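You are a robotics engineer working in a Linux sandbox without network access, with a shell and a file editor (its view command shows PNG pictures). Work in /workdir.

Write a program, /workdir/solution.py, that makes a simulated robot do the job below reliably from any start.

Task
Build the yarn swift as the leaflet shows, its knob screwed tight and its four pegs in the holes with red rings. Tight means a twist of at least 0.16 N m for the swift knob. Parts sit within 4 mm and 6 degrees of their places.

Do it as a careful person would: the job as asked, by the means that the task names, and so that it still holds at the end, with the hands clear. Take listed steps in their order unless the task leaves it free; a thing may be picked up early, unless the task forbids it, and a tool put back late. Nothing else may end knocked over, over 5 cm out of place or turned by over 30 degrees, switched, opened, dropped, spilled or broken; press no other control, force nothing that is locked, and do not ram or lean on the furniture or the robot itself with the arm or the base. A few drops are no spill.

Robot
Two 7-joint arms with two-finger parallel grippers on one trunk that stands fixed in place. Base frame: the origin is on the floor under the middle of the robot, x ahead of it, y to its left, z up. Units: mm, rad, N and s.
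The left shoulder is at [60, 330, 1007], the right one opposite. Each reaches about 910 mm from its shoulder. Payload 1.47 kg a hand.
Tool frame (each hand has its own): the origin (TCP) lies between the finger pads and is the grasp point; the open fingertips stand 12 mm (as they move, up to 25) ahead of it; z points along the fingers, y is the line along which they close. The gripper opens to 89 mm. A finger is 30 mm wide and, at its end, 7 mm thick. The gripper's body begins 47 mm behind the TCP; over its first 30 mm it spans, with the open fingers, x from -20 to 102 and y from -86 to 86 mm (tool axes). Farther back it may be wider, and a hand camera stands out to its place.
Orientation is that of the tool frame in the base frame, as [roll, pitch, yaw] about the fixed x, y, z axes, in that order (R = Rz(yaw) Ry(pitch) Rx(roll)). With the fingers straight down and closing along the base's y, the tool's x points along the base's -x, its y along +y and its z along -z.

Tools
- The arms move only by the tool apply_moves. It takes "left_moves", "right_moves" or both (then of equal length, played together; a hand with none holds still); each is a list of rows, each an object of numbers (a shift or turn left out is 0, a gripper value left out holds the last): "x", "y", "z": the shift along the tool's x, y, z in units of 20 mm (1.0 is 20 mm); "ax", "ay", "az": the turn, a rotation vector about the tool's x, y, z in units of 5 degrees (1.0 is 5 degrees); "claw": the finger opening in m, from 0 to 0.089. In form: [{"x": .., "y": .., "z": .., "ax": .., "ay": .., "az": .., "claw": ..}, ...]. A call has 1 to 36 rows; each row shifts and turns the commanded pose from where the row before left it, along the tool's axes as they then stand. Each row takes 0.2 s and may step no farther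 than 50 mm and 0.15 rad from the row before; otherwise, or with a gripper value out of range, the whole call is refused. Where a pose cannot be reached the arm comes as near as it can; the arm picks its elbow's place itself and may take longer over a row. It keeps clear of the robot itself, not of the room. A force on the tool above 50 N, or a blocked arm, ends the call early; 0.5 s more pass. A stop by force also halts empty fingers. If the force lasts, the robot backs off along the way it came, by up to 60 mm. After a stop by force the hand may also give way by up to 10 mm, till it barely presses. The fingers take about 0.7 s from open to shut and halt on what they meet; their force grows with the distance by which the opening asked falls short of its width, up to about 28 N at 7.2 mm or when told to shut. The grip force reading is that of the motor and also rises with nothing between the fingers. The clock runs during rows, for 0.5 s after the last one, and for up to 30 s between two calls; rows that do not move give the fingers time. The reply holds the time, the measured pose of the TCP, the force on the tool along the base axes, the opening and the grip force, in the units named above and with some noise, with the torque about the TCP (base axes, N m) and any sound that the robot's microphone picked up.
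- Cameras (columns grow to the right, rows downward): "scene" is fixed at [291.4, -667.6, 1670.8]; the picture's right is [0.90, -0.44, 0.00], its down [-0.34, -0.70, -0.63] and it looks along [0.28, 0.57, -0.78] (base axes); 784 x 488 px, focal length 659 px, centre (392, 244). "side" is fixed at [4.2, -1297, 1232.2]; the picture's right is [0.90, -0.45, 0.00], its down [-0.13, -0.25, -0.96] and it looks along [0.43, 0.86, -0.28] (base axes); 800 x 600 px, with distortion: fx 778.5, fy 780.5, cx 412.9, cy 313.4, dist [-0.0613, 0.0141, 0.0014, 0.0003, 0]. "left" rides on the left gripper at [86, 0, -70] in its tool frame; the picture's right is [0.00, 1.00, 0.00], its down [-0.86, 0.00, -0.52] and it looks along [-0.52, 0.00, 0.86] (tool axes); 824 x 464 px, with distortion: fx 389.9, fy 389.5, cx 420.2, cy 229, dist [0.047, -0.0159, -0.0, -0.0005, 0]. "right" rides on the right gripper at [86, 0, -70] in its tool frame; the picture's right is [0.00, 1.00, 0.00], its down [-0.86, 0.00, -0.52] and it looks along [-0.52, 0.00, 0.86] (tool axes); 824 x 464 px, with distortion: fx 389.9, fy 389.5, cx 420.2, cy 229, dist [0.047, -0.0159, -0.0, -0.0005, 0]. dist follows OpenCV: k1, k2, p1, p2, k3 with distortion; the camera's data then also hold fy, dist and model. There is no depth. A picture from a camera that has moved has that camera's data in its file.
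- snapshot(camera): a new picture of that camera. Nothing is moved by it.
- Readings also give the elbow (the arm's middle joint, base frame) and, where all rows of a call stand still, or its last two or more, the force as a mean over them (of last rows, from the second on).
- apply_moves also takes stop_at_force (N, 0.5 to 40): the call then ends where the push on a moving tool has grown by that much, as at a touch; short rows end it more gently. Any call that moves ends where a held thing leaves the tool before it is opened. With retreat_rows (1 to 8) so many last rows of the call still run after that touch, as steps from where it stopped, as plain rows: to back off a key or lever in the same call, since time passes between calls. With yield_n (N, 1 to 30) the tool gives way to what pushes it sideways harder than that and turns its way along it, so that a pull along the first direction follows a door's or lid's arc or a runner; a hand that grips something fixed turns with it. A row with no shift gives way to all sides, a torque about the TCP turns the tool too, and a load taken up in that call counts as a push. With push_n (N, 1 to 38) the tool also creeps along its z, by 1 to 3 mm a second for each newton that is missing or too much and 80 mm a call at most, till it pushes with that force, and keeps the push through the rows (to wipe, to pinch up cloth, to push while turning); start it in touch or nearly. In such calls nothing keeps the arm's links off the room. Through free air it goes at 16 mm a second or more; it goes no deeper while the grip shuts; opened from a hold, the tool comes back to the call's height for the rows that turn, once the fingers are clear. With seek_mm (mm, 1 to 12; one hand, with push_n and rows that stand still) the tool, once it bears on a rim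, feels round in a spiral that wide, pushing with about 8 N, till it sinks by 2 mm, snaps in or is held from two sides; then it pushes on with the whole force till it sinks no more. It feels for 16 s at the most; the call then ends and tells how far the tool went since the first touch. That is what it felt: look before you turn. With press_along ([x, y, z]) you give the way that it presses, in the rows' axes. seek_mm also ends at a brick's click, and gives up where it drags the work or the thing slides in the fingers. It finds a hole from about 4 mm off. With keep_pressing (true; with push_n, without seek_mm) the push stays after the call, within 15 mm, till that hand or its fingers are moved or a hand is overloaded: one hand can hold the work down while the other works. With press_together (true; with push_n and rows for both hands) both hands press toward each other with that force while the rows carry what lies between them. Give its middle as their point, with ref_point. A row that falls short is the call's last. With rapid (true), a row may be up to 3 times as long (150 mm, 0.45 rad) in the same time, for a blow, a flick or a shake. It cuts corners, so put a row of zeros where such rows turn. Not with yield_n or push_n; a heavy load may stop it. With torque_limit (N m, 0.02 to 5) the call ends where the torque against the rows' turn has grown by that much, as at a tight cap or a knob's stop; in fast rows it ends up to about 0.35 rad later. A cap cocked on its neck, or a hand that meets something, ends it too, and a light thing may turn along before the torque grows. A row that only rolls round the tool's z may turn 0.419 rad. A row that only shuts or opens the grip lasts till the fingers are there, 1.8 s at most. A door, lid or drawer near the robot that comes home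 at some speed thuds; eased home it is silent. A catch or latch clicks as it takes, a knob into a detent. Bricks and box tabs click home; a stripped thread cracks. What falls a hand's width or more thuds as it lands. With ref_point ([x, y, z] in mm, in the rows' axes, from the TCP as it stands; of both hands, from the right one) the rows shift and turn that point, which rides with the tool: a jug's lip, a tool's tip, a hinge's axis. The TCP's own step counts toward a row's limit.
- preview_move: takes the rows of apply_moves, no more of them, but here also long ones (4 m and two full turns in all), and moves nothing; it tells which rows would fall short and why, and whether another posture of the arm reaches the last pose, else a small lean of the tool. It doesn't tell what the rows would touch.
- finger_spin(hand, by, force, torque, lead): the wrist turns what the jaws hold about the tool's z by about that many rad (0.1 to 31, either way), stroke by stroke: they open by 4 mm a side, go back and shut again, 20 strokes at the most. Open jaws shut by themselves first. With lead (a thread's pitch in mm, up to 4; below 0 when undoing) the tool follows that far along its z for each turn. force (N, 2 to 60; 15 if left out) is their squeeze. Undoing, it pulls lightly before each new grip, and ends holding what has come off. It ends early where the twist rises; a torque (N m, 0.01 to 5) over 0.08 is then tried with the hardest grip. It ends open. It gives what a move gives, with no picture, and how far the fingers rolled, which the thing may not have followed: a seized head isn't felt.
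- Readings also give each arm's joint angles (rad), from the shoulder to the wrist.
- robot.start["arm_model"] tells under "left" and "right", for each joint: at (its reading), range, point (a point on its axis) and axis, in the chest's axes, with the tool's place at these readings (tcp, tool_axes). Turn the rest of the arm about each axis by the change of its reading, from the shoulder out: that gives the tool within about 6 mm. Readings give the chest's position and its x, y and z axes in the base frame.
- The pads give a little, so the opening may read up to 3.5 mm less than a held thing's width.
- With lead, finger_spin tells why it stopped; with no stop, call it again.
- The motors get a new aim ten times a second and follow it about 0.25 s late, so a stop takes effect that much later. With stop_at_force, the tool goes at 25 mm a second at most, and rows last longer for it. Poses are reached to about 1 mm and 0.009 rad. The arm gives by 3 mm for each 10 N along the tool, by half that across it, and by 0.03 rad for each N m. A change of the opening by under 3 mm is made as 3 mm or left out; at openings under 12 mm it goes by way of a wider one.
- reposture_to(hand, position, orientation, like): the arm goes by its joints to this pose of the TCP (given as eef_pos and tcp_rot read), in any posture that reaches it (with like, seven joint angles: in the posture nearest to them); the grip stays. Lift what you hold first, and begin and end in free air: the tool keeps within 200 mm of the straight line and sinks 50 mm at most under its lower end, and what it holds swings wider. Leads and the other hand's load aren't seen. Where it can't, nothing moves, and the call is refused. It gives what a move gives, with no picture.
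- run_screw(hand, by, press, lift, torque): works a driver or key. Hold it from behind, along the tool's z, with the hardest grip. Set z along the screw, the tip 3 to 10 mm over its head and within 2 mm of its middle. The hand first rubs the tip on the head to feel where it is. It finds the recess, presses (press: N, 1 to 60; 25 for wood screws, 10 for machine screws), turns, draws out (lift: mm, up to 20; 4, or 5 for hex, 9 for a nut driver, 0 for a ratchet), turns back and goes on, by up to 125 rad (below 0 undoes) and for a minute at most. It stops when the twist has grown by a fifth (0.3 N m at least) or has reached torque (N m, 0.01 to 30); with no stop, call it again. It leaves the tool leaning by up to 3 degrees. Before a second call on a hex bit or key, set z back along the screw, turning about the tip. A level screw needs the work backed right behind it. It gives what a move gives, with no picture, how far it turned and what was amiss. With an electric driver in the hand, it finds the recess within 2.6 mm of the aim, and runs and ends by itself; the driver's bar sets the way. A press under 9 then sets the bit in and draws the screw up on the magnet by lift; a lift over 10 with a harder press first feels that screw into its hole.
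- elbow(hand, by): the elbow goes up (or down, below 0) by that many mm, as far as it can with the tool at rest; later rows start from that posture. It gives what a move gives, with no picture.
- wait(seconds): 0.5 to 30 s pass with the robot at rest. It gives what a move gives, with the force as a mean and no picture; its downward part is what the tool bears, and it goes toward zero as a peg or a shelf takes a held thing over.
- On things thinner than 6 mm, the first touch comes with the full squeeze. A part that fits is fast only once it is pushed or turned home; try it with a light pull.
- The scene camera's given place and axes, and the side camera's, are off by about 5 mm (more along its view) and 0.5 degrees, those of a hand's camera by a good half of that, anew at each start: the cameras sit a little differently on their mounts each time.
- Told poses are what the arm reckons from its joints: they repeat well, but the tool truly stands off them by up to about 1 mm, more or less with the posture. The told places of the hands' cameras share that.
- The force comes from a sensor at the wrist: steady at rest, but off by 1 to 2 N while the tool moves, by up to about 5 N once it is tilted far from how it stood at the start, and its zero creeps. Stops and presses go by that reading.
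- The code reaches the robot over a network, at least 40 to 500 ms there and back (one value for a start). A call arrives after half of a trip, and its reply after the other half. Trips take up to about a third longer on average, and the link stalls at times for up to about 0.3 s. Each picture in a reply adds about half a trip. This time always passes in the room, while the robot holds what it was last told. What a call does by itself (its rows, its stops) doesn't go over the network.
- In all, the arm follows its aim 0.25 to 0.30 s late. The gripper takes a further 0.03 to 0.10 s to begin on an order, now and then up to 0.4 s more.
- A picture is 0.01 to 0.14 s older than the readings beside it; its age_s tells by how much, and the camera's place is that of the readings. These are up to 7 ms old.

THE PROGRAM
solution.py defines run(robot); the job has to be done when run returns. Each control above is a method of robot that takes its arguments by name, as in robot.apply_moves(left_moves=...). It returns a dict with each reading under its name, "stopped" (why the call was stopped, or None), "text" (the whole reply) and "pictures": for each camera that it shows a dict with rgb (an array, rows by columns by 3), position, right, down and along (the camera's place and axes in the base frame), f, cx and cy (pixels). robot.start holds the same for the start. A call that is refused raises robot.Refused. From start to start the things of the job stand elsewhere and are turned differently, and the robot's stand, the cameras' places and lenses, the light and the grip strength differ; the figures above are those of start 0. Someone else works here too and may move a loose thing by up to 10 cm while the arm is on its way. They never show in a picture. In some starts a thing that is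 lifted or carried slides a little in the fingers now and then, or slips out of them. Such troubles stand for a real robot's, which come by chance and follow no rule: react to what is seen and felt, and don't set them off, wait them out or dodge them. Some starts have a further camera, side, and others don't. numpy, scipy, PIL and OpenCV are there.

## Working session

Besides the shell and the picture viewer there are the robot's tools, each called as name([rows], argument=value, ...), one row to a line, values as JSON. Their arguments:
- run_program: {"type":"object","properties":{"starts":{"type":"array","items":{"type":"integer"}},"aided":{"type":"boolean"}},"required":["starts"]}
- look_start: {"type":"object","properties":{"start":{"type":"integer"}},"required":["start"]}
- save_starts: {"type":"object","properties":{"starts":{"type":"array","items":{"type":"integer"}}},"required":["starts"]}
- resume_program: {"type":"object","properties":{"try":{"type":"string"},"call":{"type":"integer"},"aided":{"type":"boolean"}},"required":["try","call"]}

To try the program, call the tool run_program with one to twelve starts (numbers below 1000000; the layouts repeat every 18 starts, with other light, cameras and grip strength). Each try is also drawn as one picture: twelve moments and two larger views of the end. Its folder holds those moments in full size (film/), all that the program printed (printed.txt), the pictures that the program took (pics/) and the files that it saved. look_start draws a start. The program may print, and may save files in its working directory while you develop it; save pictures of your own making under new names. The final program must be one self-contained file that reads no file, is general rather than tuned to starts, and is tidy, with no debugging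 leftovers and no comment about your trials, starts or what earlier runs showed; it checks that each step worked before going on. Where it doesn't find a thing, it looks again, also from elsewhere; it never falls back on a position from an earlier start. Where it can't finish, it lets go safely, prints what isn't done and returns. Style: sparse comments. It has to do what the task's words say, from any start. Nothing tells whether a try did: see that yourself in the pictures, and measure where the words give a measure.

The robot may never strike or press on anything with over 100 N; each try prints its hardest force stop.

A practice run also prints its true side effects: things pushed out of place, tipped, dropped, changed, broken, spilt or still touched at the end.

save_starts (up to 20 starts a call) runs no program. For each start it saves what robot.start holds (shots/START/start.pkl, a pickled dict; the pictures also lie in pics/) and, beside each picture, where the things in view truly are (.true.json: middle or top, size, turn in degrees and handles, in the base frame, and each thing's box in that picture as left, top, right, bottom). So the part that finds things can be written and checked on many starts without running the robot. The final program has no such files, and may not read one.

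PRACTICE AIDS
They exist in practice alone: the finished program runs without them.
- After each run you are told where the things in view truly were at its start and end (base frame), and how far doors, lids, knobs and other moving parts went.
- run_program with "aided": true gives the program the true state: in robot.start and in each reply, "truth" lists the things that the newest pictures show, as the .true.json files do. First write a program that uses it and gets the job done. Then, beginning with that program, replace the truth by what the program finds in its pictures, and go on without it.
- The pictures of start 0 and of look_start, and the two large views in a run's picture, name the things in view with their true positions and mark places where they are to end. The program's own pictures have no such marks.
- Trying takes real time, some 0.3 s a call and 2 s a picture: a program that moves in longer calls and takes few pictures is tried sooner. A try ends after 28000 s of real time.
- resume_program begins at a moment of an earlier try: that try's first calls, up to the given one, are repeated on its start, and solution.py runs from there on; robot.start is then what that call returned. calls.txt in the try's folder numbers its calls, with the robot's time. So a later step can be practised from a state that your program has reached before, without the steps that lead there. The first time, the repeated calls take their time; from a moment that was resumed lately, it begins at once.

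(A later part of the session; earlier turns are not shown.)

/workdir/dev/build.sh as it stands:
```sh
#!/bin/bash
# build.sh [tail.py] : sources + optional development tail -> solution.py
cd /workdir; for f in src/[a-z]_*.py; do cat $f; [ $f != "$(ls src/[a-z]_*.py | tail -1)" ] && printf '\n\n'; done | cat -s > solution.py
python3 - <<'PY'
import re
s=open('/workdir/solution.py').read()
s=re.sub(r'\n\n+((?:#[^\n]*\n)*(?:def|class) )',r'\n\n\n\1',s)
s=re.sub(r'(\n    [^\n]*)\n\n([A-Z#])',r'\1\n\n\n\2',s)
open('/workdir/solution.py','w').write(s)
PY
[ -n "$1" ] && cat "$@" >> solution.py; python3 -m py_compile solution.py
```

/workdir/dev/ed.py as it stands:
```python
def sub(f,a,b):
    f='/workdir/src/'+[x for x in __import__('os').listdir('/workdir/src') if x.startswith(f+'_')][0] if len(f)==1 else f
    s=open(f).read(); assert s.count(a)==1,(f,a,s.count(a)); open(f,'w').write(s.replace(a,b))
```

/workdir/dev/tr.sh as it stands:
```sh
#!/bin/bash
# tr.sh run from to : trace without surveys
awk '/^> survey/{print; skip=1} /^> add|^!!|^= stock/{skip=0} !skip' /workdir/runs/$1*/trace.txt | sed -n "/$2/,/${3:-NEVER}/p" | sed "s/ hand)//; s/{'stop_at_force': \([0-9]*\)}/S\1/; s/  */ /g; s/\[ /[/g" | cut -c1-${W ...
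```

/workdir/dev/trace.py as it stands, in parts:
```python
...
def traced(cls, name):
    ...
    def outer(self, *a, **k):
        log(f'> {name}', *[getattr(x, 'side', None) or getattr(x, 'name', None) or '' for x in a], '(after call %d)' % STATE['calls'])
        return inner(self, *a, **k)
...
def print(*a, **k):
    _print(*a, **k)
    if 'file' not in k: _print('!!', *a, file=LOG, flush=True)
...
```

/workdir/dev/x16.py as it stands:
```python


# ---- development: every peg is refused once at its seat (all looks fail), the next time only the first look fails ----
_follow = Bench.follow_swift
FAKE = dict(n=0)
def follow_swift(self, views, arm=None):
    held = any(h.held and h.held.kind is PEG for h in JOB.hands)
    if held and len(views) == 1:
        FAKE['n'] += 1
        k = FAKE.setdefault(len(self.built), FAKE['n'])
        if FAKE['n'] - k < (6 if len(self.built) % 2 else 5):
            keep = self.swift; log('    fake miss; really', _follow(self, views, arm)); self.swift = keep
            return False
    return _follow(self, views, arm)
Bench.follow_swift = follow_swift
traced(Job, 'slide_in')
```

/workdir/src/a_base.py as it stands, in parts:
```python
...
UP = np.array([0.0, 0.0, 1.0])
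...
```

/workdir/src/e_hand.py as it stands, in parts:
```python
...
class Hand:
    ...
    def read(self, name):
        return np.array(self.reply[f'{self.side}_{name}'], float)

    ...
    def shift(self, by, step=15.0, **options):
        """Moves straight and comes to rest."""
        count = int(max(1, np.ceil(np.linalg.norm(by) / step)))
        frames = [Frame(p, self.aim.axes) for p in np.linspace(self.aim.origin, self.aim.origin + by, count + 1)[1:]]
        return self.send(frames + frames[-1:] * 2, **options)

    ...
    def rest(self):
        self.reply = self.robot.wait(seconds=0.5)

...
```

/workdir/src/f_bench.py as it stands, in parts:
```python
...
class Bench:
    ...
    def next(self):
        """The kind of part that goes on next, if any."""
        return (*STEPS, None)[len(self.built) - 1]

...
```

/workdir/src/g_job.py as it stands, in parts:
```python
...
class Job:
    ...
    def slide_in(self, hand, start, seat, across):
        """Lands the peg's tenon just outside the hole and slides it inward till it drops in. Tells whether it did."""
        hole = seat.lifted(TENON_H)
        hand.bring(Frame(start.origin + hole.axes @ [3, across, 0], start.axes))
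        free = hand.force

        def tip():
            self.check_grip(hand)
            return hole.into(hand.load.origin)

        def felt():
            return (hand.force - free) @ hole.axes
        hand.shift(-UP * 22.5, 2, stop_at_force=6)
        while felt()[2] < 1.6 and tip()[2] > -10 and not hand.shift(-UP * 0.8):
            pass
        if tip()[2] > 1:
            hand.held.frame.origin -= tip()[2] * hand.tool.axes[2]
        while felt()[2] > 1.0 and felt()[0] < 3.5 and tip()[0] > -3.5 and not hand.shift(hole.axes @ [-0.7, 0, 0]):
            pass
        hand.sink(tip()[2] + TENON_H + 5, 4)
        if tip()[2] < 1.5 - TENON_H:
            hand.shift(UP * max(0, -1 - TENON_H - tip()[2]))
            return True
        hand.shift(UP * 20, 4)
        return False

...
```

```bash
cd /workdir && for d in runs/054*; do echo "== $d"; grep -n -e '^!!' -e '^= stock' -e '^> put_back' -e '^> slide_in' $d/trace.txt | cut -c1-170 | sed 's/ (after call / (/' | tr '\n' ';' | sed 's/;\([0-9]*:!!\)/\n\1/g' | cut -c1-420; echo; done; W=190 dev/tr.sh 054_start114 '^> put_back' '^> survey' | head -60
```

```text
== runs/054_start110
92:= stock 12 1 [('upper arm', [629.0, -304.0, 731.0], -177), ('lower arm', [530.0, 256.0, 731.0], -177), ('bearing ring', [408.0, -24.0, 729.0], 0), ('knob', [434.0, -14
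106:!! Setback: the bearing ring is not between the fingers.;174:= stock 6 1 [('upper arm', [629.0, -304.0, 731.0], -177), ('lower arm', [529.0, 256.0, 731.0], 3), ('bearing ring', [421.0, -101.0, 729.0], 0), ('knob', [434.0, -145.
415:!! Setback: the swift is not where it was.;416:> put_back right (239);418:> slide_in right    (240);425:> slide_in right    (246);433:> slide_in right    (253);509:= stock 6 5 [('peg', [630.0, -156.0, 784.0], 0), ('peg', [566.0, -151.0, 784.0], 0), ('peg', [439.0, 57.0, 784.0], 0), ('peg', [499.0, 83.0, 784.0], 17)];546:> slide_in right    (317)
608:!! Setback: the swift is not where it was.;609:> put_back right (355);611:> slide_in right    (356);671:= stock 6 6 [('peg', [630.0, -155.0, 784.0], 0), ('peg', [499.0, 83.0, 784.0], 0), ('peg', [440.0, 58.0, 784.0], 0)];701:> slide_in right    (420)
764:!! Setback: the swift is not where it was.;765:> put_back right (459);767:> slide_in right    (460);824:= stock 6 7 [('peg', [629.0, -155.0, 784.0], 0), ('peg', [440.0, 57.0, 784.0], 0)];862:> slide_in right    (527)
929:!! Setback: the swift is not where it was.;930:> put_back right (570);932:> slide_in right    (571);986:= stock 6 8 [('peg', [439.0, 57.0, 784.0], 0)];1016:> slide_in left    (634);1064:= stock 6 9 []
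1065:!! The swift is built, its knob is tight and its four pegs are in the red-ringed holes.;

== runs/054_start114
88:= stock 12 1 [('lower arm', [525.0, 217.0, 732.0], 179), ('upper arm', [481.0, -319.0, 731.0], 160), ('bearing ring', [609.0, -37.0, 729.0], 0), ('knob', [601.0, -107.
316:!! Setback: the swift is not where it was.;317:> put_back right (187);319:> slide_in right    (188);326:> slide_in right    (194);333:> slide_in right    (200);340:> slide_in right    (206);349:> slide_in right    (214);358:> slide_in right    (222);520:= stock 6 5 [('peg', [622.0, 92.0, 784.0], 0), ('peg', [570.0, 129.0, 784.0], 0), ('peg', [537.0, -194.0, 784.0], 0), ('peg/0', [496.0, -163.0, 768.0], 49)]
527:!! Setback: the cross had to be turned aside.;639:= stock 6 5 [('peg', [622.0, 91.0, 784.0], 0), ('peg', [570.0, 129.0, 784.0], 0), ('peg', [537.0, -194.0, 784.0], 0), ('peg/0', [487.0, -145.0, 742.0], 21)]
651:!! Setback: the peg is not between the fingers.;758:= stock 6 5 [('peg', [622.0, 92.0, 784.0], 0), ('peg', [570.0, 129.0, 784.0], 0), ('peg', [537.0, -194.0, 784.0], 0), ('peg/0', [487.0, -145.0, 741.0], 21)]
770:!! Setback: the peg is not between the fingers.;881:= stock 6 5 [('peg', [622.0, 91.0, 784.0], 0), ('peg', [570.0, 129.0, 784.0], 0), ('peg', [537.0, -194.0, 784.0], 0), ('peg/0', [487.0, -145.0, 742.0], 21)]
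893:!! Setback: the peg is not between the fingers.;982:= stock 6 5 [('peg', [622.0, 92.0, 784.0], 0), ('peg', [570.0, 129.0, 784.0], 0), ('peg', [537.0, -194.0, 784.0], 0)];1069:= stock 12 5 [('peg', [622.0, 91.0, 784.0], 0), ('peg', [570.0, 129.0, 784.0], 0), ('peg', [537.0, -193.0, 784.0], 0), ('peg/0', [487.0, -144.0, 743.0], 20)]
1077:!! Setback: the peg is not where it was.;1195:= stock 6 5 [('peg', [622.0, 92.0, 784.0], 0), ('peg', [570.0, 129.0, 784.0], 0), ('peg', [537.0, -194.0, 784.0], 0), ('peg/0', [487.0, -145.0, 742.0], 21)]
1213:!! Setback: the peg is not between the fingers.;1300:= stock 6 5 [('peg', [622.0, 92.0, 784.0], 0), ('peg', [570.0, 129.0, 784.0], 0), ('peg', [537.0, -194.0, 784.0], 0)];1378:= stock 12 5 [('peg', [622.0, 91.0, 784.0], 0), ('peg', [570.0, 129.0, 784.0], 0), ('peg', [537.0, -193.0, 784.0], 0), ('peg/0', [487.0, -144.0, 743.0], 20)]
1390:!! Setback: the peg is not between the fingers.
1394:!! Not done: putting on 4 x peg.;

== runs/054_start116
93:= stock 12 1 [('lower arm', [598.0, 151.0, 731.0], 180), ('upper arm', [525.0, -348.0, 731.0], 157), ('bearing ring', [453.0, -136.0, 729.0], 0), ('knob', [639.0, -170
338:!! Setback: the swift is not where it was.;339:> put_back right (205);341:> slide_in right    (206);398:= stock 6 5 [('peg', [616.0, -33.0, 784.0], 0), ('peg', [563.0, -66.0, 784.0], 0), ('peg', [522.0, -198.0, 784.0], 0), ('peg', [458.0, -200.0, 784.0], 0)];435:> slide_in left    (268)
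503:!! Setback: the swift is not where it was.;504:> put_back right (312);506:> slide_in right    (313);563:= stock 6 6 [('peg', [616.0, -32.0, 784.0], 0), ('peg', [522.0, -198.0, 784.0], 0), ('peg', [458.0, -200.0, 784.0], 0)];593:> slide_in left    (374)
661:!! Setback: the swift is not where it was.;662:> put_back right (418);664:> slide_in right    (419);671:> slide_in right    (425);690:> slide_in right    (443);697:> slide_in right    (449);706:> slide_in right    (457);725:> slide_in right    (475);849:= stock 6 7 [('peg', [521.0, -198.0, 784.0], 0), ('peg/0', [406.0, -196.0, 747.0], 177)];908:> slide_in left    (555)
976:!! Setback: the swift is not where it was.;977:> put_back right (599);979:> slide_in right    (600);986:> slide_in right    (606);993:> slide_in right    (612);1009:> slide_in right    (627);1017:> slide_in right    (634);1024:> slide_in right    (640);1086:= stock 6 8 [('peg', [517.0, -203.0, 784.0], 0)];1116:> slide_in right    (711);1163:= stock 6 9 []
1164:!! The swift is built, its knob is tight and its four pegs are in the red-ringed holes.;

== runs/054_start124
90:= stock 12 1 [('upper arm', [647.0, -291.0, 730.0], -178), ('lower arm', [647.0, 242.0, 731.0], -179), ('bearing ring', [524.0, 51.0, 728.0], 0), ('knob', [504.0, -155
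335:!! Setback: the swift is not where it was.;336:> put_back left (203);338:> slide_in left    (204);396:= stock 6 5 [('peg', [681.0, -175.0, 783.0], 0), ('peg', [745.0, -179.0, 783.0], 0), ('peg', [584.0, 169.0, 783.0], 0), ('peg', [642.0, 144.0, 783.0], 0)];433:> slide_in left    (267)
500:!! Setback: the swift is not where it was.;501:> put_back right (310);503:> slide_in right    (311);570:= stock 6 6 [('peg', [680.0, -175.0, 783.0], 0), ('peg', [745.0, -179.0, 783.0], 0), ('peg', [583.0, 169.0, 783.0], -33)];600:> slide_in right    (372)
669:!! Setback: the swift is not where it was.;670:> put_back left (417);672:> slide_in left    (418);680:> slide_in left    (425);734:= stock 6 7 [('peg', [584.0, 169.0, 783.0], 0), ('peg', [745.0, -179.0, 783.0], 0)];771:> slide_in left    (488);804:> slide_in left    (516);835:> slide_in left    (542);865:> slide_in left    (567)
935:!! Setback: the swift is not where it was.;936:> put_back right (613);938:> slide_in right    (614);989:= stock 6 8 [('peg', [744.0, -179.0, 783.0], 0)];1019:> slide_in right    (674);1064:= stock 6 9 []
1065:!! The swift is built, its knob is tight and its four pegs are in the red-ringed holes.;

== runs/054_start125
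91:= stock 12 1 [('lower arm', [543.0, 148.0, 731.0], -174), ('upper arm', [540.0, -334.0, 731.0], 177), ('bearing ring', [518.0, 1.0, 729.0], 0), ('knob', [640.0, -430.0
106:!! Setback: the bearing ring is not between the fingers.;173:= stock 6 1 [('lower arm', [543.0, 148.0, 731.0], -174), ('upper arm', [540.0, -334.0, 731.0], 177), ('bearing ring', [475.0, 53.0, 729.0], 0), ('knob', [640.0, -430.
410:!! Setback: the swift is not where it was.;411:> put_back right (238);413:> slide_in right    (239);471:= stock 6 5 [('peg', [609.0, 61.0, 784.0], 0), ('peg', [619.0, -270.0, 784.0], 0), ('peg', [673.0, 56.0, 784.0], 0), ('peg', [683.0, -266.0, 784.0], 0)];508:> slide_in right    (302)
574:!! Setback: the swift is not where it was.;575:> put_back left (344);577:> slide_in left    (345);631:= stock 6 6 [('peg', [609.0, 62.0, 784.0], 0), ('peg', [673.0, 57.0, 784.0], 0), ('peg', [683.0, -266.0, 784.0], 0)];661:> slide_in left    (404)
728:!! Setback: the swift is not where it was.;729:> put_back right (447);731:> slide_in right    (448);786:= stock 6 7 [('peg', [673.0, 57.0, 784.0], 0), ('peg', [683.0, -265.0, 784.0], 0)];825:> slide_in right    (515)
890:!! Setback: the swift is not where it was.;891:> put_back left (556);893:> slide_in left    (557);945:= stock 6 8 [('peg', [673.0, 57.0, 784.0], 0)];975:> slide_in left    (619);1020:= stock 6 9 []
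1021:!! The swift is built, its knob is tight and its four pegs are in the red-ringed holes.;

== runs/054_start127
92:= stock 12 1 [('lower arm', [474.0, 113.0, 730.0], -178), ('upper arm', [538.0, -397.0, 730.0], -180), ('bearing ring', [344.0, -21.0, 728.0], 0), ('knob', [361.0, -32
335:!! Setback: the swift is not where it was.;336:> put_back right (204);338:> slide_in right    (205);398:= stock 6 5 [('peg', [503.0, 31.0, 783.0], 0), ('peg', [528.0, -284.0, 783.0], 0), ('peg', [465.0, -289.0, 783.0], 0), ('peg', [441.0, 13.0, 783.0], 0)];437:> slide_in right    (272)
500:!! Setback: the swift is not where it was.;501:> put_back right (311);503:> slide_in right    (312);511:> slide_in right    (319);565:= stock 6 6 [('peg', [501.0, 32.0, 783.0], 0), ('peg', [465.0, -289.0, 783.0], 0), ('peg', [440.0, 13.0, 783.0], 0)];597:> slide_in left    (379)
663:!! Setback: the swift is not where it was.;664:> put_back right (421);666:> slide_in right    (422);673:> slide_in right    (428);681:> slide_in right    (435);688:> slide_in right    (441);702:> slide_in right    (454);710:> slide_in right    (461);789:= stock 6 7 [('peg', [440.0, 13.0, 783.0], 0), ('peg', [461.0, -275.0, 786.0], 29)];826:> slide_in right    (533)
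854:!! Setback: the cross had to be turned aside.;906:= stock 6 8 [('peg', [461.0, -276.0, 785.0], -2)]
951:!! Setback: the swift is not where it was.;952:> put_back right (611);954:> slide_in right    (612);972:> slide_in right    (629);991:> slide_in right    (647);1006:> slide_in right    (661);1024:> slide_in right    (678);1043:> slide_in right    (696);1156:= stock 6 8 [];1267:= stock 12 8 [('peg/0', [410.0, -521.0, 729.0], -172)]
1284:!! Setback: the peg is not between the fingers.;1362:= stock 6 8 [];1446:= stock 12 8 [('peg/0', [406.0, -478.0, 729.0], -177)];1498:> slide_in left    (884);1547:= stock 6 9 []
1548:!! The swift is built, its knob is tight and its four pegs are in the red-ringed holes.;

> put_back right (after call 187)
 #188 486s r [471.3 -187.9 857.1] F [-0.4 -0.2 -0.5] op 15.9 
> slide_in right (after call 188)
 #189 487s r [474.8 -187.1 841.6] F [-0.4 0.1 -0.3] op 15.9 
 #190 490s r [474.8 -187.2 821.3] F [-3.1 -0.8 6.3] op 15.9 S6 row 14 (right: FORCE 
 #191 492s r [474.9 -187.2 821.3] F [-0.7 0. 0.3] op 15.9 
 #192 493s r [474.9 -187.2 821.4] F [-0.7 0.1 0. ] op 15.9 S4 row 3 (right: FORCE 
 #193 494s r [474.9 -187.1 821.3] F [-0.7 0. 0.3] op 15.9 S4 row 3 (right: FORCE 
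 #194 496s r [474.7 -187.5 841.5] F [-0.7 0.3 -0.1] op 15.9 
> slide_in right (after call 194)
 #195 497s r [474.3 -185.4 841.1] F [-0.7 0.3 -0.2] op 15.9 
 #196 501s r [474.6 -185.5 821.2] F [-2.8 -0.6 5.9] op 15.9 S6 row 14 (right: FORCE 
 #197 502s r [474.6 -185.5 821.2] F [-0.8 0.2 0.2] op 15.9 
 #198 503s r [474.6 -185.5 821.2] F [-0.8 0.1 0. ] op 15.9 S4 row 3 (right: FORCE 
 #199 504s r [474.6 -185.4 821.2] F [-0.8 0.1 0.1] op 15.9 S4 row 3 (right: FORCE 
 #200 506s r [474.1 -185.2 840.8] F [-0.7 0.1 -0.2] op 15.9 
> slide_in right (after call 200)
 #201 508s r [475.6 -189.2 840.9] F [-0.6 -0.1 0. ] op 15.9 
 #202 511s r [476.2 -189. 821.2] F [-2.9 -0.5 5.5] op 15.9 S6 row 14 (right: FORCE 
 #203 512s r [476.3 -188.9 821.2] F [-0.8 0. 0.2] op 15.9 
 #204 513s r [476. -188.9 821.2] F [-0.8 0.1 -0.2] op 15.9 S4 row 3 (right: FORCE 
 #205 514s r [475.9 -188.9 821.2] F [-1.1 0. 0.5] op 15.9 S4 row 3 (right: FORCE 
 #206 516s r [475.6 -189. 841.6] F [-0.8 0.2 -0.1] op 15.9 
> slide_in right (after call 206)
 #207 518s r [476.5 -186.8 841.2] F [-0.5 0.1 -0.4] op 15.9 
 #208 519s r [474. -187.2 841.3] F [-0.7 -0.1 -0.1] op 15.9 
 #209 520s r [475.1 -187.8 841.2] F [-0.7 0.1 -0.2] op 15.9 
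 #210 524s r [475.3 -186.8 821.4] F [-3. -0.9 5.9] op 15.9 S6 row 14 (right: FORCE 
 #211 525s r [475.3 -186.8 821.4] F [-0.7 -0.1 0.1] op 15.9 
 #212 526s r [475.3 -186.8 821.5] F [-0.6 -0.1 -0.1] op 15.9 S4 row 3 (right: FORCE 
 #213 527s r [475.3 -186.8 821.4] F [-0.8 -0.2 0.2] op 15.9 S4 row 3 (right: FORCE 
 #214 529s r [474.3 -187. 841.1] F [-0.7 0. -0.5] op 15.9 
> slide_in right (after call 214)
 #215 530s r [474.3 -183.8 840.8] F [-0.6 0.1 -0.3] op 15.9 
 #216 532s r [473. -183.5 840.9] F [-0.7 -0.1 -0.2] op 15.9 
 #217 533s r [474.2 -184. 840.8] F [-0.7 -0.1 -0.2] op 15.9 
 #218 536s r [474.7 -183.8 821.4] F [-2.2 -0.8 5.7] op 15.9 S6 row 14 (right: FORCE 
 #219 538s r [474.8 -183.8 821.4] F [-0.9 0. 0.2] op 15.9 
 #220 539s r [474.8 -183.8 821.4] F [-0.9 0.1 0. ] op 15.9 S4 row 3 (right: FORCE 
 #221 540s r [474.8 -183.8 821.4] F [-1. 0. 0.2] op 15.9 S4 row 3 (right: FORCE 
 #222 542s r [473.8 -183.9 840.8] F [-1. -0.1 -0.1] op 15.9 
> slide_in right (after call 222)
 #223 543s r [477.1 -190.3 840.8] F [-0.8 -0.1 -0.1] op 15.9 
 #224 544s r [476.3 -189.9 840.9] F [-0.8 0. -0.2] op 15.9 
 #225 548s r [476.5 -190.6 821.5] F [-0.7 -0.2 -0.1] op 15.9 S6 row 13 (right: FORCE 
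 #226 549s r [476.6 -190.5 821.4] F [-1.3 -0.4 2.4] op 15.9 
 #227 550s r [476.6 -190.5 821.4] F [-1.2 -0.4 2.5] op 15.9 
 #228 552s r [476.1 -190.8 821.2] F [0.6 0.7 2.1] op 15.9 
 #229 553s r [475.1 -191.5 821.4] F [0.9 0.9 2.6] op 15.9 
 #230 554s r [474.7 -191.4 821.4] F [1.1 0.2 2.6] op 15.9 
 #231 555s r [473.8 -191.9 821.2] F [0.8 0.8 2.6] op 15.9 
 #232 557s r [473.3 -191.9 821.2] F [1.1 0.2 2.6] op 15.9 
 #233 558s r [472.4 -192.2 821.1] F [0.9 0.9 2.7] op 15.9 
 #234 559s r [471.9 -192.2 821.4] F [1. 0.2 2.7] op 15.9 
 #235 560s r [470.8 -192.8 821.2] F [0.8 0.7 2.7] op 15.9 
 #236 562s r [470.4 -192.7 821.2] F [0.9 0.4 2.7] op 15.9 
 #237 563s r [469.5 -193.3 821.5] F [0.8 0.7 2.6] op 15.9 
 #238 564s r [469.1 -193.4 821.6] F [-0.8 -0.1 1.7] op 15.9 S4 row 3 (right: FORCE 
 #239 565s r [469. -193.4 821.6] F [-0.8 0. 0.3] op 15.9 S4 row 3 (right: FORCE 
 #240 567s r [469.3 -193.4 841.2] F [-0.8 0. -0.1] op 15.9 
```

```bash
cd /workdir && python3 - <<'E'
import glob,re,collections
C=collections.Counter()
for d in sorted(glob.glob('runs/04[58]*/trace.txt')+glob.glob('runs/05[03]*/trace.txt')):
    L=open(d).read().split('\n'); peg=False
    for i,l in enumerate(L):
        if l.startswith('> add'): peg='peg' in l; n=0
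        if peg and l.startswith('> present'): n+=1; first=True
        if peg and n and first and "'stop_at_force': 6" in l:
            first=False; stopped='FORCE' in l
            nxt=next(x for x in L[i:] if x.startswith('> ') or x.startswith('!!'))
            C[stopped,nxt.split()[1]]+=1
            if stopped: print(d[5:-10],re.sub(' +',' ',l)[:90],nxt[:12])
print(C)
E
W=150 dev/tr.sh 054_start124 'after call 488' 'after call 567' | grep -v -e fit -e agree | head -90
```

```text
Counter({(False, 'let_go'): 124, (False, 'present'): 9})
> slide_in left (after call 488)
 #489 1024s l [752.1 99.7 884.8] F [-0.2 -0.4 -0.6] op 15.7 
 #490 1025s l [751.6 97.7 884.7] F [-0.4 -0.4 -0.4] op 15.7 
 #491 1029s l [751.9 97.9 863. ] F [-0.3 -0.4 0.4] op 15.7 S6 
 #492 1030s l [752.1 97.9 862.1] F [-0.3 -0.4 0.7] op 15.7 
 #493 1032s l [751.9 97.9 861.3] F [-0.3 -0.4 0.8] op 15.7 
 #494 1033s l [752. 97.9 860.2] F [-0.3 -0.4 0.7] op 15.7 
 #495 1034s l [751.8 98. 859.7] F [-0.3 -0.4 0.8] op 15.7 
 #496 1036s l [751.9 97.9 859.3] F [-0.4 -0.4 0.6] op 15.7 
 #497 1038s l [752. 98. 858.7] F [-0.4 -0.5 0.8] op 15.7 
 #498 1039s l [752.1 98.1 858.1] F [-0.4 -0.5 1.5] op 15.7 
 #499 1040s l [751.5 97.2 858.1] F [0.1 0.2 1.9] op 15.7 
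 #500 1042s l [751.2 96.7 857.7] F [0.2 0.5 2.2] op 15.7 
 #501 1043s l [750.9 96.2 857.7] F [0.3 0.7 2.4] op 15.7 
 #502 1044s l [750.4 95.5 857.8] F [0.4 0.7 2.5] op 15.7 
 #503 1046s l [750.5 94.9 857.8] F [0.4 0.8 2.5] op 15.7 
 #504 1047s l [750. 94.3 857.8] F [0.4 0.8 2.5] op 15.7 
 #505 1048s l [749.4 93.9 857.9] F [0.4 1.1 1.2] op 15.7 
 #506 1050s l [749.4 93.7 857.7] F [0.9 1.5 1.5] op 15.7 
 #507 1051s l [749.1 93.3 858. ] F [1.4 2.4 1.7] op 15.7 
 #508 1053s l [749.1 93.1 858.1] F [1.5 2.5 1.7] op 15.7 
 #509 1054s l [749. 92.9 858.3] F [1.6 2.5 1.8] op 15.7 
 #510 1055s l [749. 92.5 858.4] F [2. 3.1 1.8] op 15.7 
 #511 1057s l [749.3 92.2 858.5] F [1.3 2.3 1.7] op 15.7 S4 row 5 (left: FORCE 
 #512 1059s l [749.1 92.4 858.3] F [1.4 1.9 1.8] op 15.7 S4 row 4 (left: FORCE 
 #513 1061s l [747.4 90. 877.4] F [-0.6 -0.2 -0.4] op 15.7 
> present left (after call 513)
 #514 1063s l [750.2 95.2 905.2] F [-0.4 -0.1 -0.3] op 15.7 
 pic 81 call 516 held swift peg off(tool) [1.2 -0.7 0.2] tilt 0 j [0.3 0.9 0.1 1. -0.1 1.1 0.1]
 in hand [0. 0.1 -0. ] [0. 0. 0.]
> slide_in left (after call 516)
 #517 1066s l [751.7 96.9 885.1] F [-0.3 -0.4 -0.7] op 15.7 
 #518 1067s l [751.1 97.1 883.3] F [-0.4 -0.3 -0.3] op 15.7 
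 #519 1069s l [750.3 98.2 883.2] F [-0.4 -0.2 -0.3] op 15.7 
 #520 1072s l [750. 98.6 861.3] F [-0.3 -0.2 0.2] op 15.7 S6 
 #521 1074s l [750. 98.5 860.8] F [-0.3 -0.2 0.3] op 15.7 
 #522 1075s l [750.2 98.5 859.9] F [-0.3 -0.2 0.2] op 15.7 
 #523 1076s l [750.1 98.4 859.2] F [-0.3 -0.2 0.3] op 15.7 
 #524 1078s l [750.1 98.4 858.7] F [-0.4 -0.2 0.7] op 15.7 
 #525 1079s l [750.2 98.6 858.5] F [-0.4 -0.2 1.3] op 15.7 
 #526 1080s l [750.2 98.6 858.2] F [-0.4 -0.2 1.7] op 15.7 
 #527 1082s l [750.4 97.6 857.8] F [-0.2 0.8 2. ] op 15.7 
 #528 1083s l [750.3 97.4 857.8] F [-0.1 0.6 2. ] op 15.7 
 #529 1085s l [749.8 96.8 857.6] F [0.2 1. 2.2] op 15.7 
 #530 1086s l [749.5 96.2 857.8] F [0.2 1.1 2.2] op 15.7 
 #531 1088s l [749.1 95.5 857.9] F [0.2 1.1 2.3] op 15.7 
 #532 1089s l [748.9 95.2 858. ] F [0.4 1.4 2.2] op 15.7 
 #533 1090s l [748.5 94.8 857.5] F [0.9 1.9 2.1] op 15.7 
 #534 1092s l [748.2 94.4 857.4] F [1.3 2.5 2.2] op 15.7 
 #535 1093s l [748.1 94.3 857.5] F [1.4 2.7 2.3] op 15.7 
 #536 1095s l [747.8 94. 857.6] F [1.7 3.3 2.3] op 15.7 
 #537 1096s l [748.1 93.5 857.6] F [0.7 1.8 1.8] op 15.7 S4 row 4 (left: FORCE 
 #538 1098s l [748.4 93.2 857.5] F [0.9 2.1 2.4] op 15.7 S4 row 5 (left: FORCE 
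 #539 1100s l [746.7 91.9 876.4] F [-0.7 -0.2 -0.4] op 15.7 
> present left (after call 539)
 #540 1102s l [750.4 94.8 903.8] F [-0.9 -0.1 -0.2] op 15.7 
 pic 82 call 542 held swift peg off(tool) [1.3 -0.2 0.5] tilt 0 j [0.3 0.9 0.1 1. -0.1 1.1 0.1]
 in hand [-0. -0.1 -0. ] [0. 0. 0.]
> slide_in left (after call 542)
 #543 1105s l [752.8 96.7 883.6] F [-0.3 -0.1 -0.7] op 15.7 
 #544 1106s l [752.4 95.8 883.6] F [-0.6 -0.1 -0.4] op 15.7 
 #545 1110s l [752.9 95.4 862.3] F [-0.3 -0.1 0.2] op 15.7 S6 
 #546 1111s l [753. 95.3 861.7] F [-0.3 0. 0.3] op 15.7 
 #547 1112s l [752.8 95.6 860.8] F [-0.4 0.1 0.3] op 15.7 
 #548 1114s l [752.9 95.5 859.8] F [-0.4 0.1 0.2] op 15.7 
 #549 1115s l [753. 95.5 859.4] F [-0.4 0.1 0.3] op 15.7 
 #550 1116s l [752.8 95.5 858.6] F [-0.4 0. 0.7] op 15.7 
 #551 1118s l [752.8 95.4 858.2] F [-0.5 -0. 1.3] op 15.7 
 #552 1119s l [752.7 95.4 858.1] F [-0.5 0. 1.5] op 15.7 
 #553 1121s l [752.4 94.7 857.7] F [0.1 0.7 1.8] op 15.7 
 #554 1122s l [752.2 94.2 857.9] F [0.3 1.1 2. ] op 15.7 
 #555 1124s l [752. 93.7 857.9] F [0.4 1.3 2.1] op 15.7 
 #556 1125s l [751.7 93.1 858. ] F [0.3 1.2 2.2] op 15.7 
 #557 1126s l [751.1 92.5 858.1] F [0.3 1.2 2.2] op 15.7 
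 #558 1128s l [750.9 91.8 858.1] F [0.4 1.3 2.2] op 15.7 
 #559 1129s l [750.6 91.1 858.2] F [0.3 1.3 2.2] op 15.7 
 #560 1130s l [750.1 90.5 858.1] F [0.3 1.3 2.3] op 15.7 
 #561 1132s l [749.8 89.8 857.9] F [0.4 1.3 2.4] op 15.7 
 #562 1133s l [750.4 89.1 858.2] F [0.1 0.9 2.1] op 15.7 S4 row 4 (left: FORCE 
 #563 1135s l [750.3 89.1 858.2] F [-0.3 0.6 1.6] op 15.7 S4 row 4 (left: FORCE 
 #564 1137s l [749.2 89.1 876.7] F [-0.5 0.1 -0.8] op 15.7 
> present left (after call 564)
 #565 1139s l [750.3 93.6 904.3] F [-0.7 0.2 -0.5] op 15.7 
 pic 83 call 567 held swift peg off(tool) [1.1 -1.2 0. ] tilt 0 j [0.3 0.9 0.1 0.9 -0.1 1.1 0.1]
 in hand [-0. 0.1 0. ] [0. -0. 0.]
> slide_in left (after call 567)
```

```bash
cd /workdir && python3 - <<'E'
exec(open('dev/ed.py').read())
sub('g',"""        hand.shift(-UP * 22.5, 2, stop_at_force=6)
""","""        if hand.shift(-UP * 22.5, 2, stop_at_force=6):
            hand.rest()
""")
E
dev/build.sh dev/trace.py dev/x16.py; sed -n 96,108p runs/054_start125/trace.txt | cut -c1-170;  sed -n 96,108p runs/054_start110/trace.txt | cut -c1-170
```

```text
  pic 13 call 62  j [ 0.6  0.5  0.   1.8 -0.   0.8 -0.1]
    fit bearing ring 1 [517.9   0.8 720.5] -40.0 moved [-0.2 -0.   0. ] lean 0.0 138/152
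      agree  0.83 92 138/152
  #63 92s l [518.6   0.4 827. ] F [-0.2 -0.2 -0.1] op 56.0   
  #64 93s l [517.8   0.2 826.9] F [-0.  -0.1 -0.2] op 56.0   
  #65 101s l [517.4   0.5 755.1] F [ 0.1 -0.2 -0.2] op 56.0 {'stop_at_force': 6}  
  #66 102s l [517.4   0.8 747.8] F [ 0.1  0.1 -0.2] op 56.0 {'stop_at_force': 6}  
  pic 14 call 68  j [ 0.6  0.6  0.   1.8 -0.   0.7 -0.1]
      agree  0.00 -40 0/134
  #69 106s l [518.    0.5 817.1] F [-0.1 -0.  -0.3] op 56.0   
!! Setback: the bearing ring is not between the fingers.
  #70 108s l [ 517.3    1.1 1020. ] F [-0.1 -0.1 -0.4] op 56.0   
  swing left None [ 400  480 1040    0    0    0] [ 0.6  0.3  0.1  1.5 -0.   1.3 -0.1] -> [-0.4 -0.4 -0.   2.2 -0.   1.3 -0.4] 2s off [-0.1  0.3 -0.3] 
  #60 106s l [408.4 -23.6 827.3] F [ 0.3 -0.5 -0.3] op 55.9   
  pic 13 call 62  j [ 0.6  0.3  0.2  2.1 -0.1  0.7 -0.2]
    fit bearing ring 1 [409.6 -24.4 721. ] -60.0 moved [0.6 0.9 0. ] lean 0.0 146/152
      agree  0.87 99 145/152
  #63 110s l [409.3 -24.1 827.3] F [ 0.1 -0.1 -0. ] op 55.9   
  #64 118s l [409.3 -24.5 755.7] F [ 0.  -0.3  0. ] op 55.9 {'stop_at_force': 6}  
  #65 120s l [409.2 -24.8 747.5] F [ 0.1 -0.3 -0.1] op 55.9 {'stop_at_force': 6}  
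  pic 14 call 67  j [ 0.6  0.5  0.2  2.1 -0.1  0.6 -0.2]
      agree  0.00 -42 0/140
  #68 125s l [409.6 -24.8 817.9] F [-0.  -0.1 -0.1] op 55.9   
!! Setback: the bearing ring is not between the fingers.
  #69 127s l [ 409.5  -24.4 1019.3] F [ 0.4 -0.1 -0.1] op 55.9   
  swing left None [ 400  480 1040    0    0    0] [ 0.6  0.1  0.2  1.8 -0.   1.3 -0.2] -> [-0.4 -0.4 -0.   2.2 -0.   1.3 -0.4] 2s off [-0.5  0.4 -0.2] 
```

run_program(starts=[114,127,116,110,119,121], aided=true)

```text
start 114: the program ran to its end; ended at 1384 s after 784 calls; force stops 0; side effects: none; picture: runs/055_start114/film.png
truly, at the start (base frame, mm): swift base middle [472.0, -66.0, 758.0], turned -89.0 degrees; bearing ring middle [610.0, -35.0, 728.0], turned 104.0 degrees; lower swift arm middle [526.0, 219.0, 730.0], turned 179.0 degrees; upper swift arm middle [483.0, -318.0, 730.0], turned -20.0 degrees; swift peg middle [571.0, 130.0, 783.0], turned -126.0 degrees; swift peg middle [623.0, 93.0, 783.0], turned -126.0 degrees; swift peg middle [475.0, -187.0, 783.0], turned -95.0 degrees; swift peg middle [539.0, -192.0, 783.0], turned -95.0 degrees; swift knob middle [603.0, -106.0, 729.0], turned 20.0 degrees; peg block middle [507.0, -190.0, 732.0], turned -95.0 degrees; peg block middle [597.0, 112.0, 732.0], turned -126.0 degrees; braiding stand leg middle [580.0, -471.0, 821.0], turned -90.0 degrees; braiding stand leg middle [640.0, -471.0, 821.0], turned -90.0 degrees; braiding stand top middle [430.0, -505.0, 743.0], turned -90.0 degrees; rest block middle [430.0, -505.0, 727.0], turned -90.0 degrees; braiding stand leg middle [580.0, -539.0, 821.0], turned -90.0 degrees
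truly, at the end (base frame, mm): swift base middle [472.0, -65.0, 758.0], turned -89.0 degrees; bearing ring middle [472.0, -65.0, 758.0], turned 135.0 degrees; lower swift arm middle [472.0, -65.0, 776.0], turned 141.0 degrees; upper swift arm middle [472.0, -66.0, 776.0], turned 51.0 degrees; swift peg middle [381.0, 8.0, 825.0], turned 125.0 degrees; swift peg middle [398.0, -156.0, 825.0], turned -174.0 degrees; swift peg middle [546.0, 25.0, 825.0], turned -101.0 degrees; swift peg middle [563.0, -139.0, 825.0], turned -36.0 degrees; swift knob middle [472.0, -65.0, 796.0], turned -12.0 degrees; braiding stand leg middle [580.0, -471.0, 821.0], turned -90.0 degrees; braiding stand leg middle [580.0, -539.0, 821.0], turned -90.0 degrees; braiding stand top middle [430.0, -505.0, 743.0], turned -90.0 degrees; rest block middle [430.0, -505.0, 727.0], turned -90.0 degrees; braiding stand leg middle [640.0, -471.0, 821.0], turned -90.0 degrees; braiding stand leg middle [640.0, -539.0, 821.0], turned -90.0 degrees; leg block middle [610.0, -505.0, 733.0], turned -90.0 degrees
Setback: the swift is not where it was.
Setback: the swift is not where it was.
Setback: the swift is not where it was.
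Setback: the swift is not where it was.
The swift is built, its knob is tight and its four pegs are in the red-ringed holes.

start 127: the program ran to its end; ended at 2204 s after 1269 calls; force stops 0; side effects: swift peg2 on the floor; picture: runs/055_start127/film.png
truly, at the start (base frame, mm): swift base middle [543.0, -128.0, 758.0], turned -10.0 degrees; bearing ring middle [343.0, -21.0, 728.0], turned -171.0 degrees; lower swift arm middle [472.0, 112.0, 730.0], turned 2.0 degrees; upper swift arm middle [538.0, -397.0, 730.0], turned -180.0 degrees; swift peg middle [441.0, 13.0, 783.0], turned -74.0 degrees; swift peg middle [502.0, 31.0, 783.0], turned -74.0 degrees; swift peg middle [465.0, -289.0, 783.0], turned -86.0 degrees; swift peg middle [528.0, -285.0, 783.0], turned -86.0 degrees; swift knob middle [361.0, -319.0, 729.0], turned 53.0 degrees; peg block middle [471.0, 22.0, 732.0], turned -74.0 degrees; peg block middle [497.0, -287.0, 732.0], turned -86.0 degrees; braiding stand leg middle [580.0, -571.0, 821.0], turned -90.0 degrees; braiding stand leg middle [640.0, -571.0, 821.0], turned -90.0 degrees; braiding stand top middle [430.0, -605.0, 743.0], turned -90.0 degrees; rest block middle [430.0, -605.0, 727.0], turned -90.0 degrees; braiding stand leg middle [580.0, -639.0, 821.0], turned -90.0 degrees
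truly, at the end (base frame, mm): swift base middle [543.0, -128.0, 758.0], turned -10.0 degrees; bearing ring middle [543.0, -127.0, 758.0], turned -153.0 degrees; lower swift arm middle [544.0, -128.0, 776.0], turned -41.0 degrees; upper swift arm middle [544.0, -128.0, 776.0], turned -130.0 degrees; swift peg middle [632.0, -204.0, 825.0], turned -119.0 degrees; swift peg middle [619.0, -38.0, 825.0], turned -69.0 degrees; swift peg middle [225.0, -439.0, 9.0], turned 48.0 degrees; swift peg middle [468.0, -217.0, 825.0], turned -75.0 degrees; swift knob middle [543.0, -128.0, 796.0], turned 96.0 degrees; braiding stand leg middle [580.0, -571.0, 821.0], turned -90.0 degrees; braiding stand top middle [430.0, -605.0, 743.0], turned -90.0 degrees; braiding stand leg middle [580.0, -639.0, 821.0], turned -90.0 degrees; braiding stand leg middle [640.0, -571.0, 821.0], turned -90.0 degrees; rest block middle [430.0, -605.0, 727.0], turned -90.0 degrees; braiding stand leg middle [640.0, -639.0, 821.0], turned -90.0 degrees; peg block middle [496.0, -287.0, 732.0], turned -86.0 degrees
Setback: the bearing ring is not between the fingers.
Setback: the swift is not where it was.
Setback: the swift is not where it was.
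Setback: the swift is not where it was.
Setback: no peg is seen lying about.
Setback: no peg is seen lying about.
Setback: no peg is seen lying about.
Setback: the peg is not where it was.
Setback: the peg is not where it was.
Setback: no peg is seen lying about.
Setback: no peg is seen lying about.
Setback: no peg is seen lying about.
Not done: putting on 1 x peg.

start 116: the program ran to its end; ended at 1300 s after 700 calls; force stops 0; side effects: none; picture: runs/055_start116/film.png
truly, at the start (base frame, mm): swift base middle [427.0, 6.0, 758.0], turned 179.0 degrees; bearing ring middle [453.0, -135.0, 728.0], turned -89.0 degrees; lower swift arm middle [598.0, 152.0, 730.0], turned 0.0 degrees; upper swift arm middle [524.0, -347.0, 730.0], turned 157.0 degrees; swift peg middle [563.0, -66.0, 783.0], turned -58.0 degrees; swift peg middle [617.0, -32.0, 783.0], turned -58.0 degrees; swift peg middle [458.0, -200.0, 783.0], turned -88.0 degrees; swift peg middle [522.0, -198.0, 783.0], turned -88.0 degrees; swift knob middle [639.0, -169.0, 729.0], turned -37.0 degrees; peg block middle [490.0, -199.0, 732.0], turned -88.0 degrees; peg block middle [590.0, -49.0, 732.0], turned -58.0 degrees; braiding stand leg middle [630.0, -521.0, 821.0], turned -90.0 degrees
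truly, at the end (base frame, mm): swift base middle [427.0, 5.0, 758.0], turned 179.0 degrees; bearing ring middle [427.0, 5.0, 758.0], turned -127.0 degrees; lower swift arm middle [427.0, 5.0, 776.0], turned -65.0 degrees; upper swift arm middle [427.0, 5.0, 776.0], turned -155.0 degrees; swift peg middle [476.0, -101.0, 825.0], turned 36.0 degrees; swift peg middle [377.0, 111.0, 825.0], turned -33.0 degrees; swift peg middle [321.0, -45.0, 825.0], turned -111.0 degrees; swift peg middle [533.0, 54.0, 825.0], turned -22.0 degrees; swift knob middle [427.0, 5.0, 796.0], turned -4.0 degrees; braiding stand top middle [480.0, -555.0, 743.0], turned -90.0 degrees; braiding stand leg middle [630.0, -521.0, 821.0], turned -90.0 degrees; rest block middle [480.0, -555.0, 727.0], turned -90.0 degrees; braiding stand leg middle [630.0, -589.0, 821.0], turned -90.0 degrees; braiding stand leg middle [690.0, -521.0, 821.0], turned -90.0 degrees; braiding stand leg middle [690.0, -589.0, 821.0], turned -90.0 degrees; large counterweight middle [415.0, -730.0, 726.0], turned -90.0 degrees
Setback: the upper arm has slipped out of the fingers.
Setback: the swift is not where it was.
Setback: the swift is not where it was.
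Setback: the swift is not where it was.
Setback: the swift is not where it was.
The swift is built, its knob is tight and its four pegs are in the red-ringed holes.

start 110: the program ran to its end; ended at 1474 s after 729 calls; force stops 0; side effects: none; picture: runs/055_start110/film.png
truly, at the start (base frame, mm): swift base middle [633.0, -35.0, 758.0], turned 91.0 degrees; bearing ring middle [409.0, -25.0, 728.0], turned -122.0 degrees; lower swift arm middle [529.0, 255.0, 730.0], turned 3.0 degrees; upper swift arm middle [630.0, -305.0, 730.0], turned 2.0 degrees; swift peg middle [440.0, 56.0, 783.0], turned -67.0 degrees; swift peg middle [499.0, 82.0, 783.0], turned -67.0 degrees; swift peg middle [566.0, -152.0, 783.0], turned -92.0 degrees; swift peg middle [630.0, -154.0, 783.0], turned -92.0 degrees; swift knob middle [435.0, -146.0, 729.0], turned -111.0 degrees; peg block middle [470.0, 69.0, 732.0], turned -67.0 degrees; peg block middle [598.0, -153.0, 732.0], turned -92.0 degrees; braiding stand leg middle [630.0, -421.0, 821.0], turned -90.0 degrees; braiding stand top middle [480.0, -455.0, 743.0], turned -90.0 degrees; braiding stand leg middle [690.0, -421.0, 821.0], turned -90.0 degrees; rest block middle [480.0, -455.0, 727.0], turned -90.0 degrees; braiding stand leg middle [630.0, -489.0, 821.0], turned -90.0 degrees
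truly, at the end (base frame, mm): swift base middle [633.0, -36.0, 758.0], turned 90.0 degrees; bearing ring middle [632.0, -36.0, 758.0], turned -93.0 degrees; lower swift arm middle [633.0, -36.0, 776.0], turned -56.0 degrees; upper swift arm middle [633.0, -36.0, 776.0], turned 34.0 degrees; swift peg middle [699.0, -133.0, 825.0], turned -52.0 degrees; swift peg middle [730.0, 30.0, 825.0], turned -96.0 degrees; swift peg middle [537.0, -102.0, 825.0], turned -115.0 degrees; swift peg middle [567.0, 60.0, 825.0], turned -22.0 degrees; swift knob middle [633.0, -36.0, 796.0], turned -117.0 degrees; braiding stand top middle [480.0, -455.0, 743.0], turned -90.0 degrees; braiding stand leg middle [630.0, -489.0, 821.0], turned -90.0 degrees; braiding stand leg middle [630.0, -421.0, 821.0], turned -90.0 degrees; rest block middle [480.0, -455.0, 727.0], turned -90.0 degrees; large counterweight middle [415.0, -630.0, 726.0], turned -90.0 degrees; braiding stand leg middle [690.0, -489.0, 821.0], turned -90.0 degrees; braiding stand leg middle [690.0, -421.0, 821.0], turned -90.0 degrees
Setback: the upper arm is not between the fingers.
Setback: the swift is not where it was.
Setback: the swift is not where it was.
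Setback: the swift is not where it was.
Setback: the swift is not where it was.
The swift is built, its knob is tight and its four pegs are in the red-ringed holes.

start 119: the program ran to its end; ended at 1262 s after 706 calls; force stops 0; side effects: none; picture: runs/055_start119/film.png
truly, at the start (base frame, mm): swift base middle [548.0, -60.0, 758.0], turned -87.0 degrees; bearing ring middle [583.0, 198.0, 728.0], turned -33.0 degrees; lower swift arm middle [661.0, 18.0, 730.0], turned 89.0 degrees; upper swift arm middle [554.0, -301.0, 730.0], turned -169.0 degrees; swift peg middle [470.0, 90.0, 783.0], turned -74.0 degrees; swift peg middle [532.0, 108.0, 783.0], turned -74.0 degrees; swift peg middle [547.0, -205.0, 783.0], turned -91.0 degrees; swift peg middle [611.0, -206.0, 783.0], turned -91.0 degrees; swift knob middle [389.0, 59.0, 729.0], turned 27.0 degrees; peg block middle [579.0, -205.0, 732.0], turned -91.0 degrees; braiding stand leg middle [630.0, -471.0, 821.0], turned -90.0 degrees; peg block middle [501.0, 99.0, 732.0], turned -74.0 degrees; braiding stand leg middle [690.0, -471.0, 821.0], turned -90.0 degrees; braiding stand top middle [480.0, -505.0, 743.0], turned -90.0 degrees; braiding stand leg middle [630.0, -539.0, 821.0], turned -90.0 degrees; rest block middle [480.0, -505.0, 727.0], turned -90.0 degrees
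truly, at the end (base frame, mm): swift base middle [548.0, -59.0, 758.0], turned -88.0 degrees; bearing ring middle [548.0, -59.0, 758.0], turned -86.0 degrees; lower swift arm middle [548.0, -59.0, 776.0], turned 161.0 degrees; upper swift arm middle [548.0, -59.0, 776.0], turned -110.0 degrees; swift peg middle [658.0, -98.0, 825.0], turned -95.0 degrees; swift peg middle [509.0, -169.0, 825.0], turned -84.0 degrees; swift peg middle [587.0, 51.0, 825.0], turned -9.0 degrees; swift peg middle [438.0, -20.0, 825.0], turned -53.0 degrees; swift knob middle [548.0, -59.0, 796.0], turned 36.0 degrees; braiding stand top middle [480.0, -505.0, 743.0], turned -90.0 degrees; braiding stand leg middle [630.0, -471.0, 821.0], turned -90.0 degrees; braiding stand leg middle [630.0, -539.0, 821.0], turned -90.0 degrees; rest block middle [480.0, -505.0, 727.0], turned -90.0 degrees; braiding stand leg middle [690.0, -471.0, 821.0], turned -90.0 degrees; braiding stand leg middle [690.0, -539.0, 821.0], turned -90.0 degrees; large counterweight middle [415.0, -680.0, 726.0], turned -90.0 degrees
Setback: the swift is not where it was.
Setback: the swift is not where it was.
Setback: the swift is not where it was.
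Setback: the swift is not where it was.
The swift is built, its knob is tight and its four pegs are in the red-ringed holes.

start 121: the program ran to its end; ended at 1435 s after 763 calls; force stops 0; side effects: none; picture: runs/055_start121/film.png
truly, at the start (base frame, mm): swift base middle [570.0, 32.0, 758.0], turned -74.0 degrees; bearing ring middle [706.0, 91.0, 728.0], turned -126.0 degrees; lower swift arm middle [603.0, 293.0, 730.0], turned 0.0 degrees; upper swift arm middle [562.0, -236.0, 730.0], turned -179.0 degrees; swift peg middle [567.0, 221.0, 783.0], turned -113.0 degrees; swift peg middle [626.0, 197.0, 783.0], turned -113.0 degrees; swift peg middle [638.0, -111.0, 783.0], turned -92.0 degrees; swift peg middle [702.0, -113.0, 783.0], turned -92.0 degrees; swift knob middle [559.0, -107.0, 729.0], turned -2.0 degrees; peg block middle [596.0, 209.0, 732.0], turned -113.0 degrees; braiding stand leg middle [680.0, -371.0, 821.0], turned -90.0 degrees; braiding stand top middle [530.0, -405.0, 743.0], turned -90.0 degrees; peg block middle [670.0, -112.0, 732.0], turned -92.0 degrees; rest block middle [530.0, -405.0, 727.0], turned -90.0 degrees; braiding stand leg middle [680.0, -439.0, 821.0], turned -90.0 degrees; braiding stand leg middle [740.0, -371.0, 821.0], turned -90.0 degrees
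truly, at the end (base frame, mm): swift base middle [570.0, 32.0, 758.0], turned -74.0 degrees; bearing ring middle [570.0, 32.0, 758.0], turned -85.0 degrees; lower swift arm middle [569.0, 32.0, 776.0], turned -38.0 degrees; upper swift arm middle [570.0, 32.0, 776.0], turned -128.0 degrees; swift peg middle [642.0, 124.0, 825.0], turned -123.0 degrees; swift peg middle [498.0, -60.0, 825.0], turned 108.0 degrees; swift peg middle [477.0, 103.0, 825.0], turned -49.0 degrees; swift peg middle [662.0, -40.0, 825.0], turned -24.0 degrees; swift knob middle [570.0, 32.0, 796.0], turned -95.0 degrees; braiding stand top middle [530.0, -405.0, 743.0], turned -90.0 degrees; large counterweight middle [465.0, -580.0, 726.0], turned -90.0 degrees; rest block middle [530.0, -405.0, 727.0], turned -90.0 degrees; braiding stand leg middle [680.0, -439.0, 821.0], turned -90.0 degrees; braiding stand leg middle [680.0, -371.0, 821.0], turned -90.0 degrees; braiding stand leg middle [740.0, -439.0, 821.0], turned -90.0 degrees; braiding stand base middle [630.0, -625.0, 747.0], turned -90.0 degrees
Setback: the bearing ring has slipped out of the fingers.
Setback: the upper arm is not between the fingers.
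Setback: the swift is not where it was.
Setback: the swift is not where it was.
Setback: the swift is not where it was.
Setback: the swift is not where it was.
The swift is built, its knob is tight and its four pegs are in the red-ringed holes.
```

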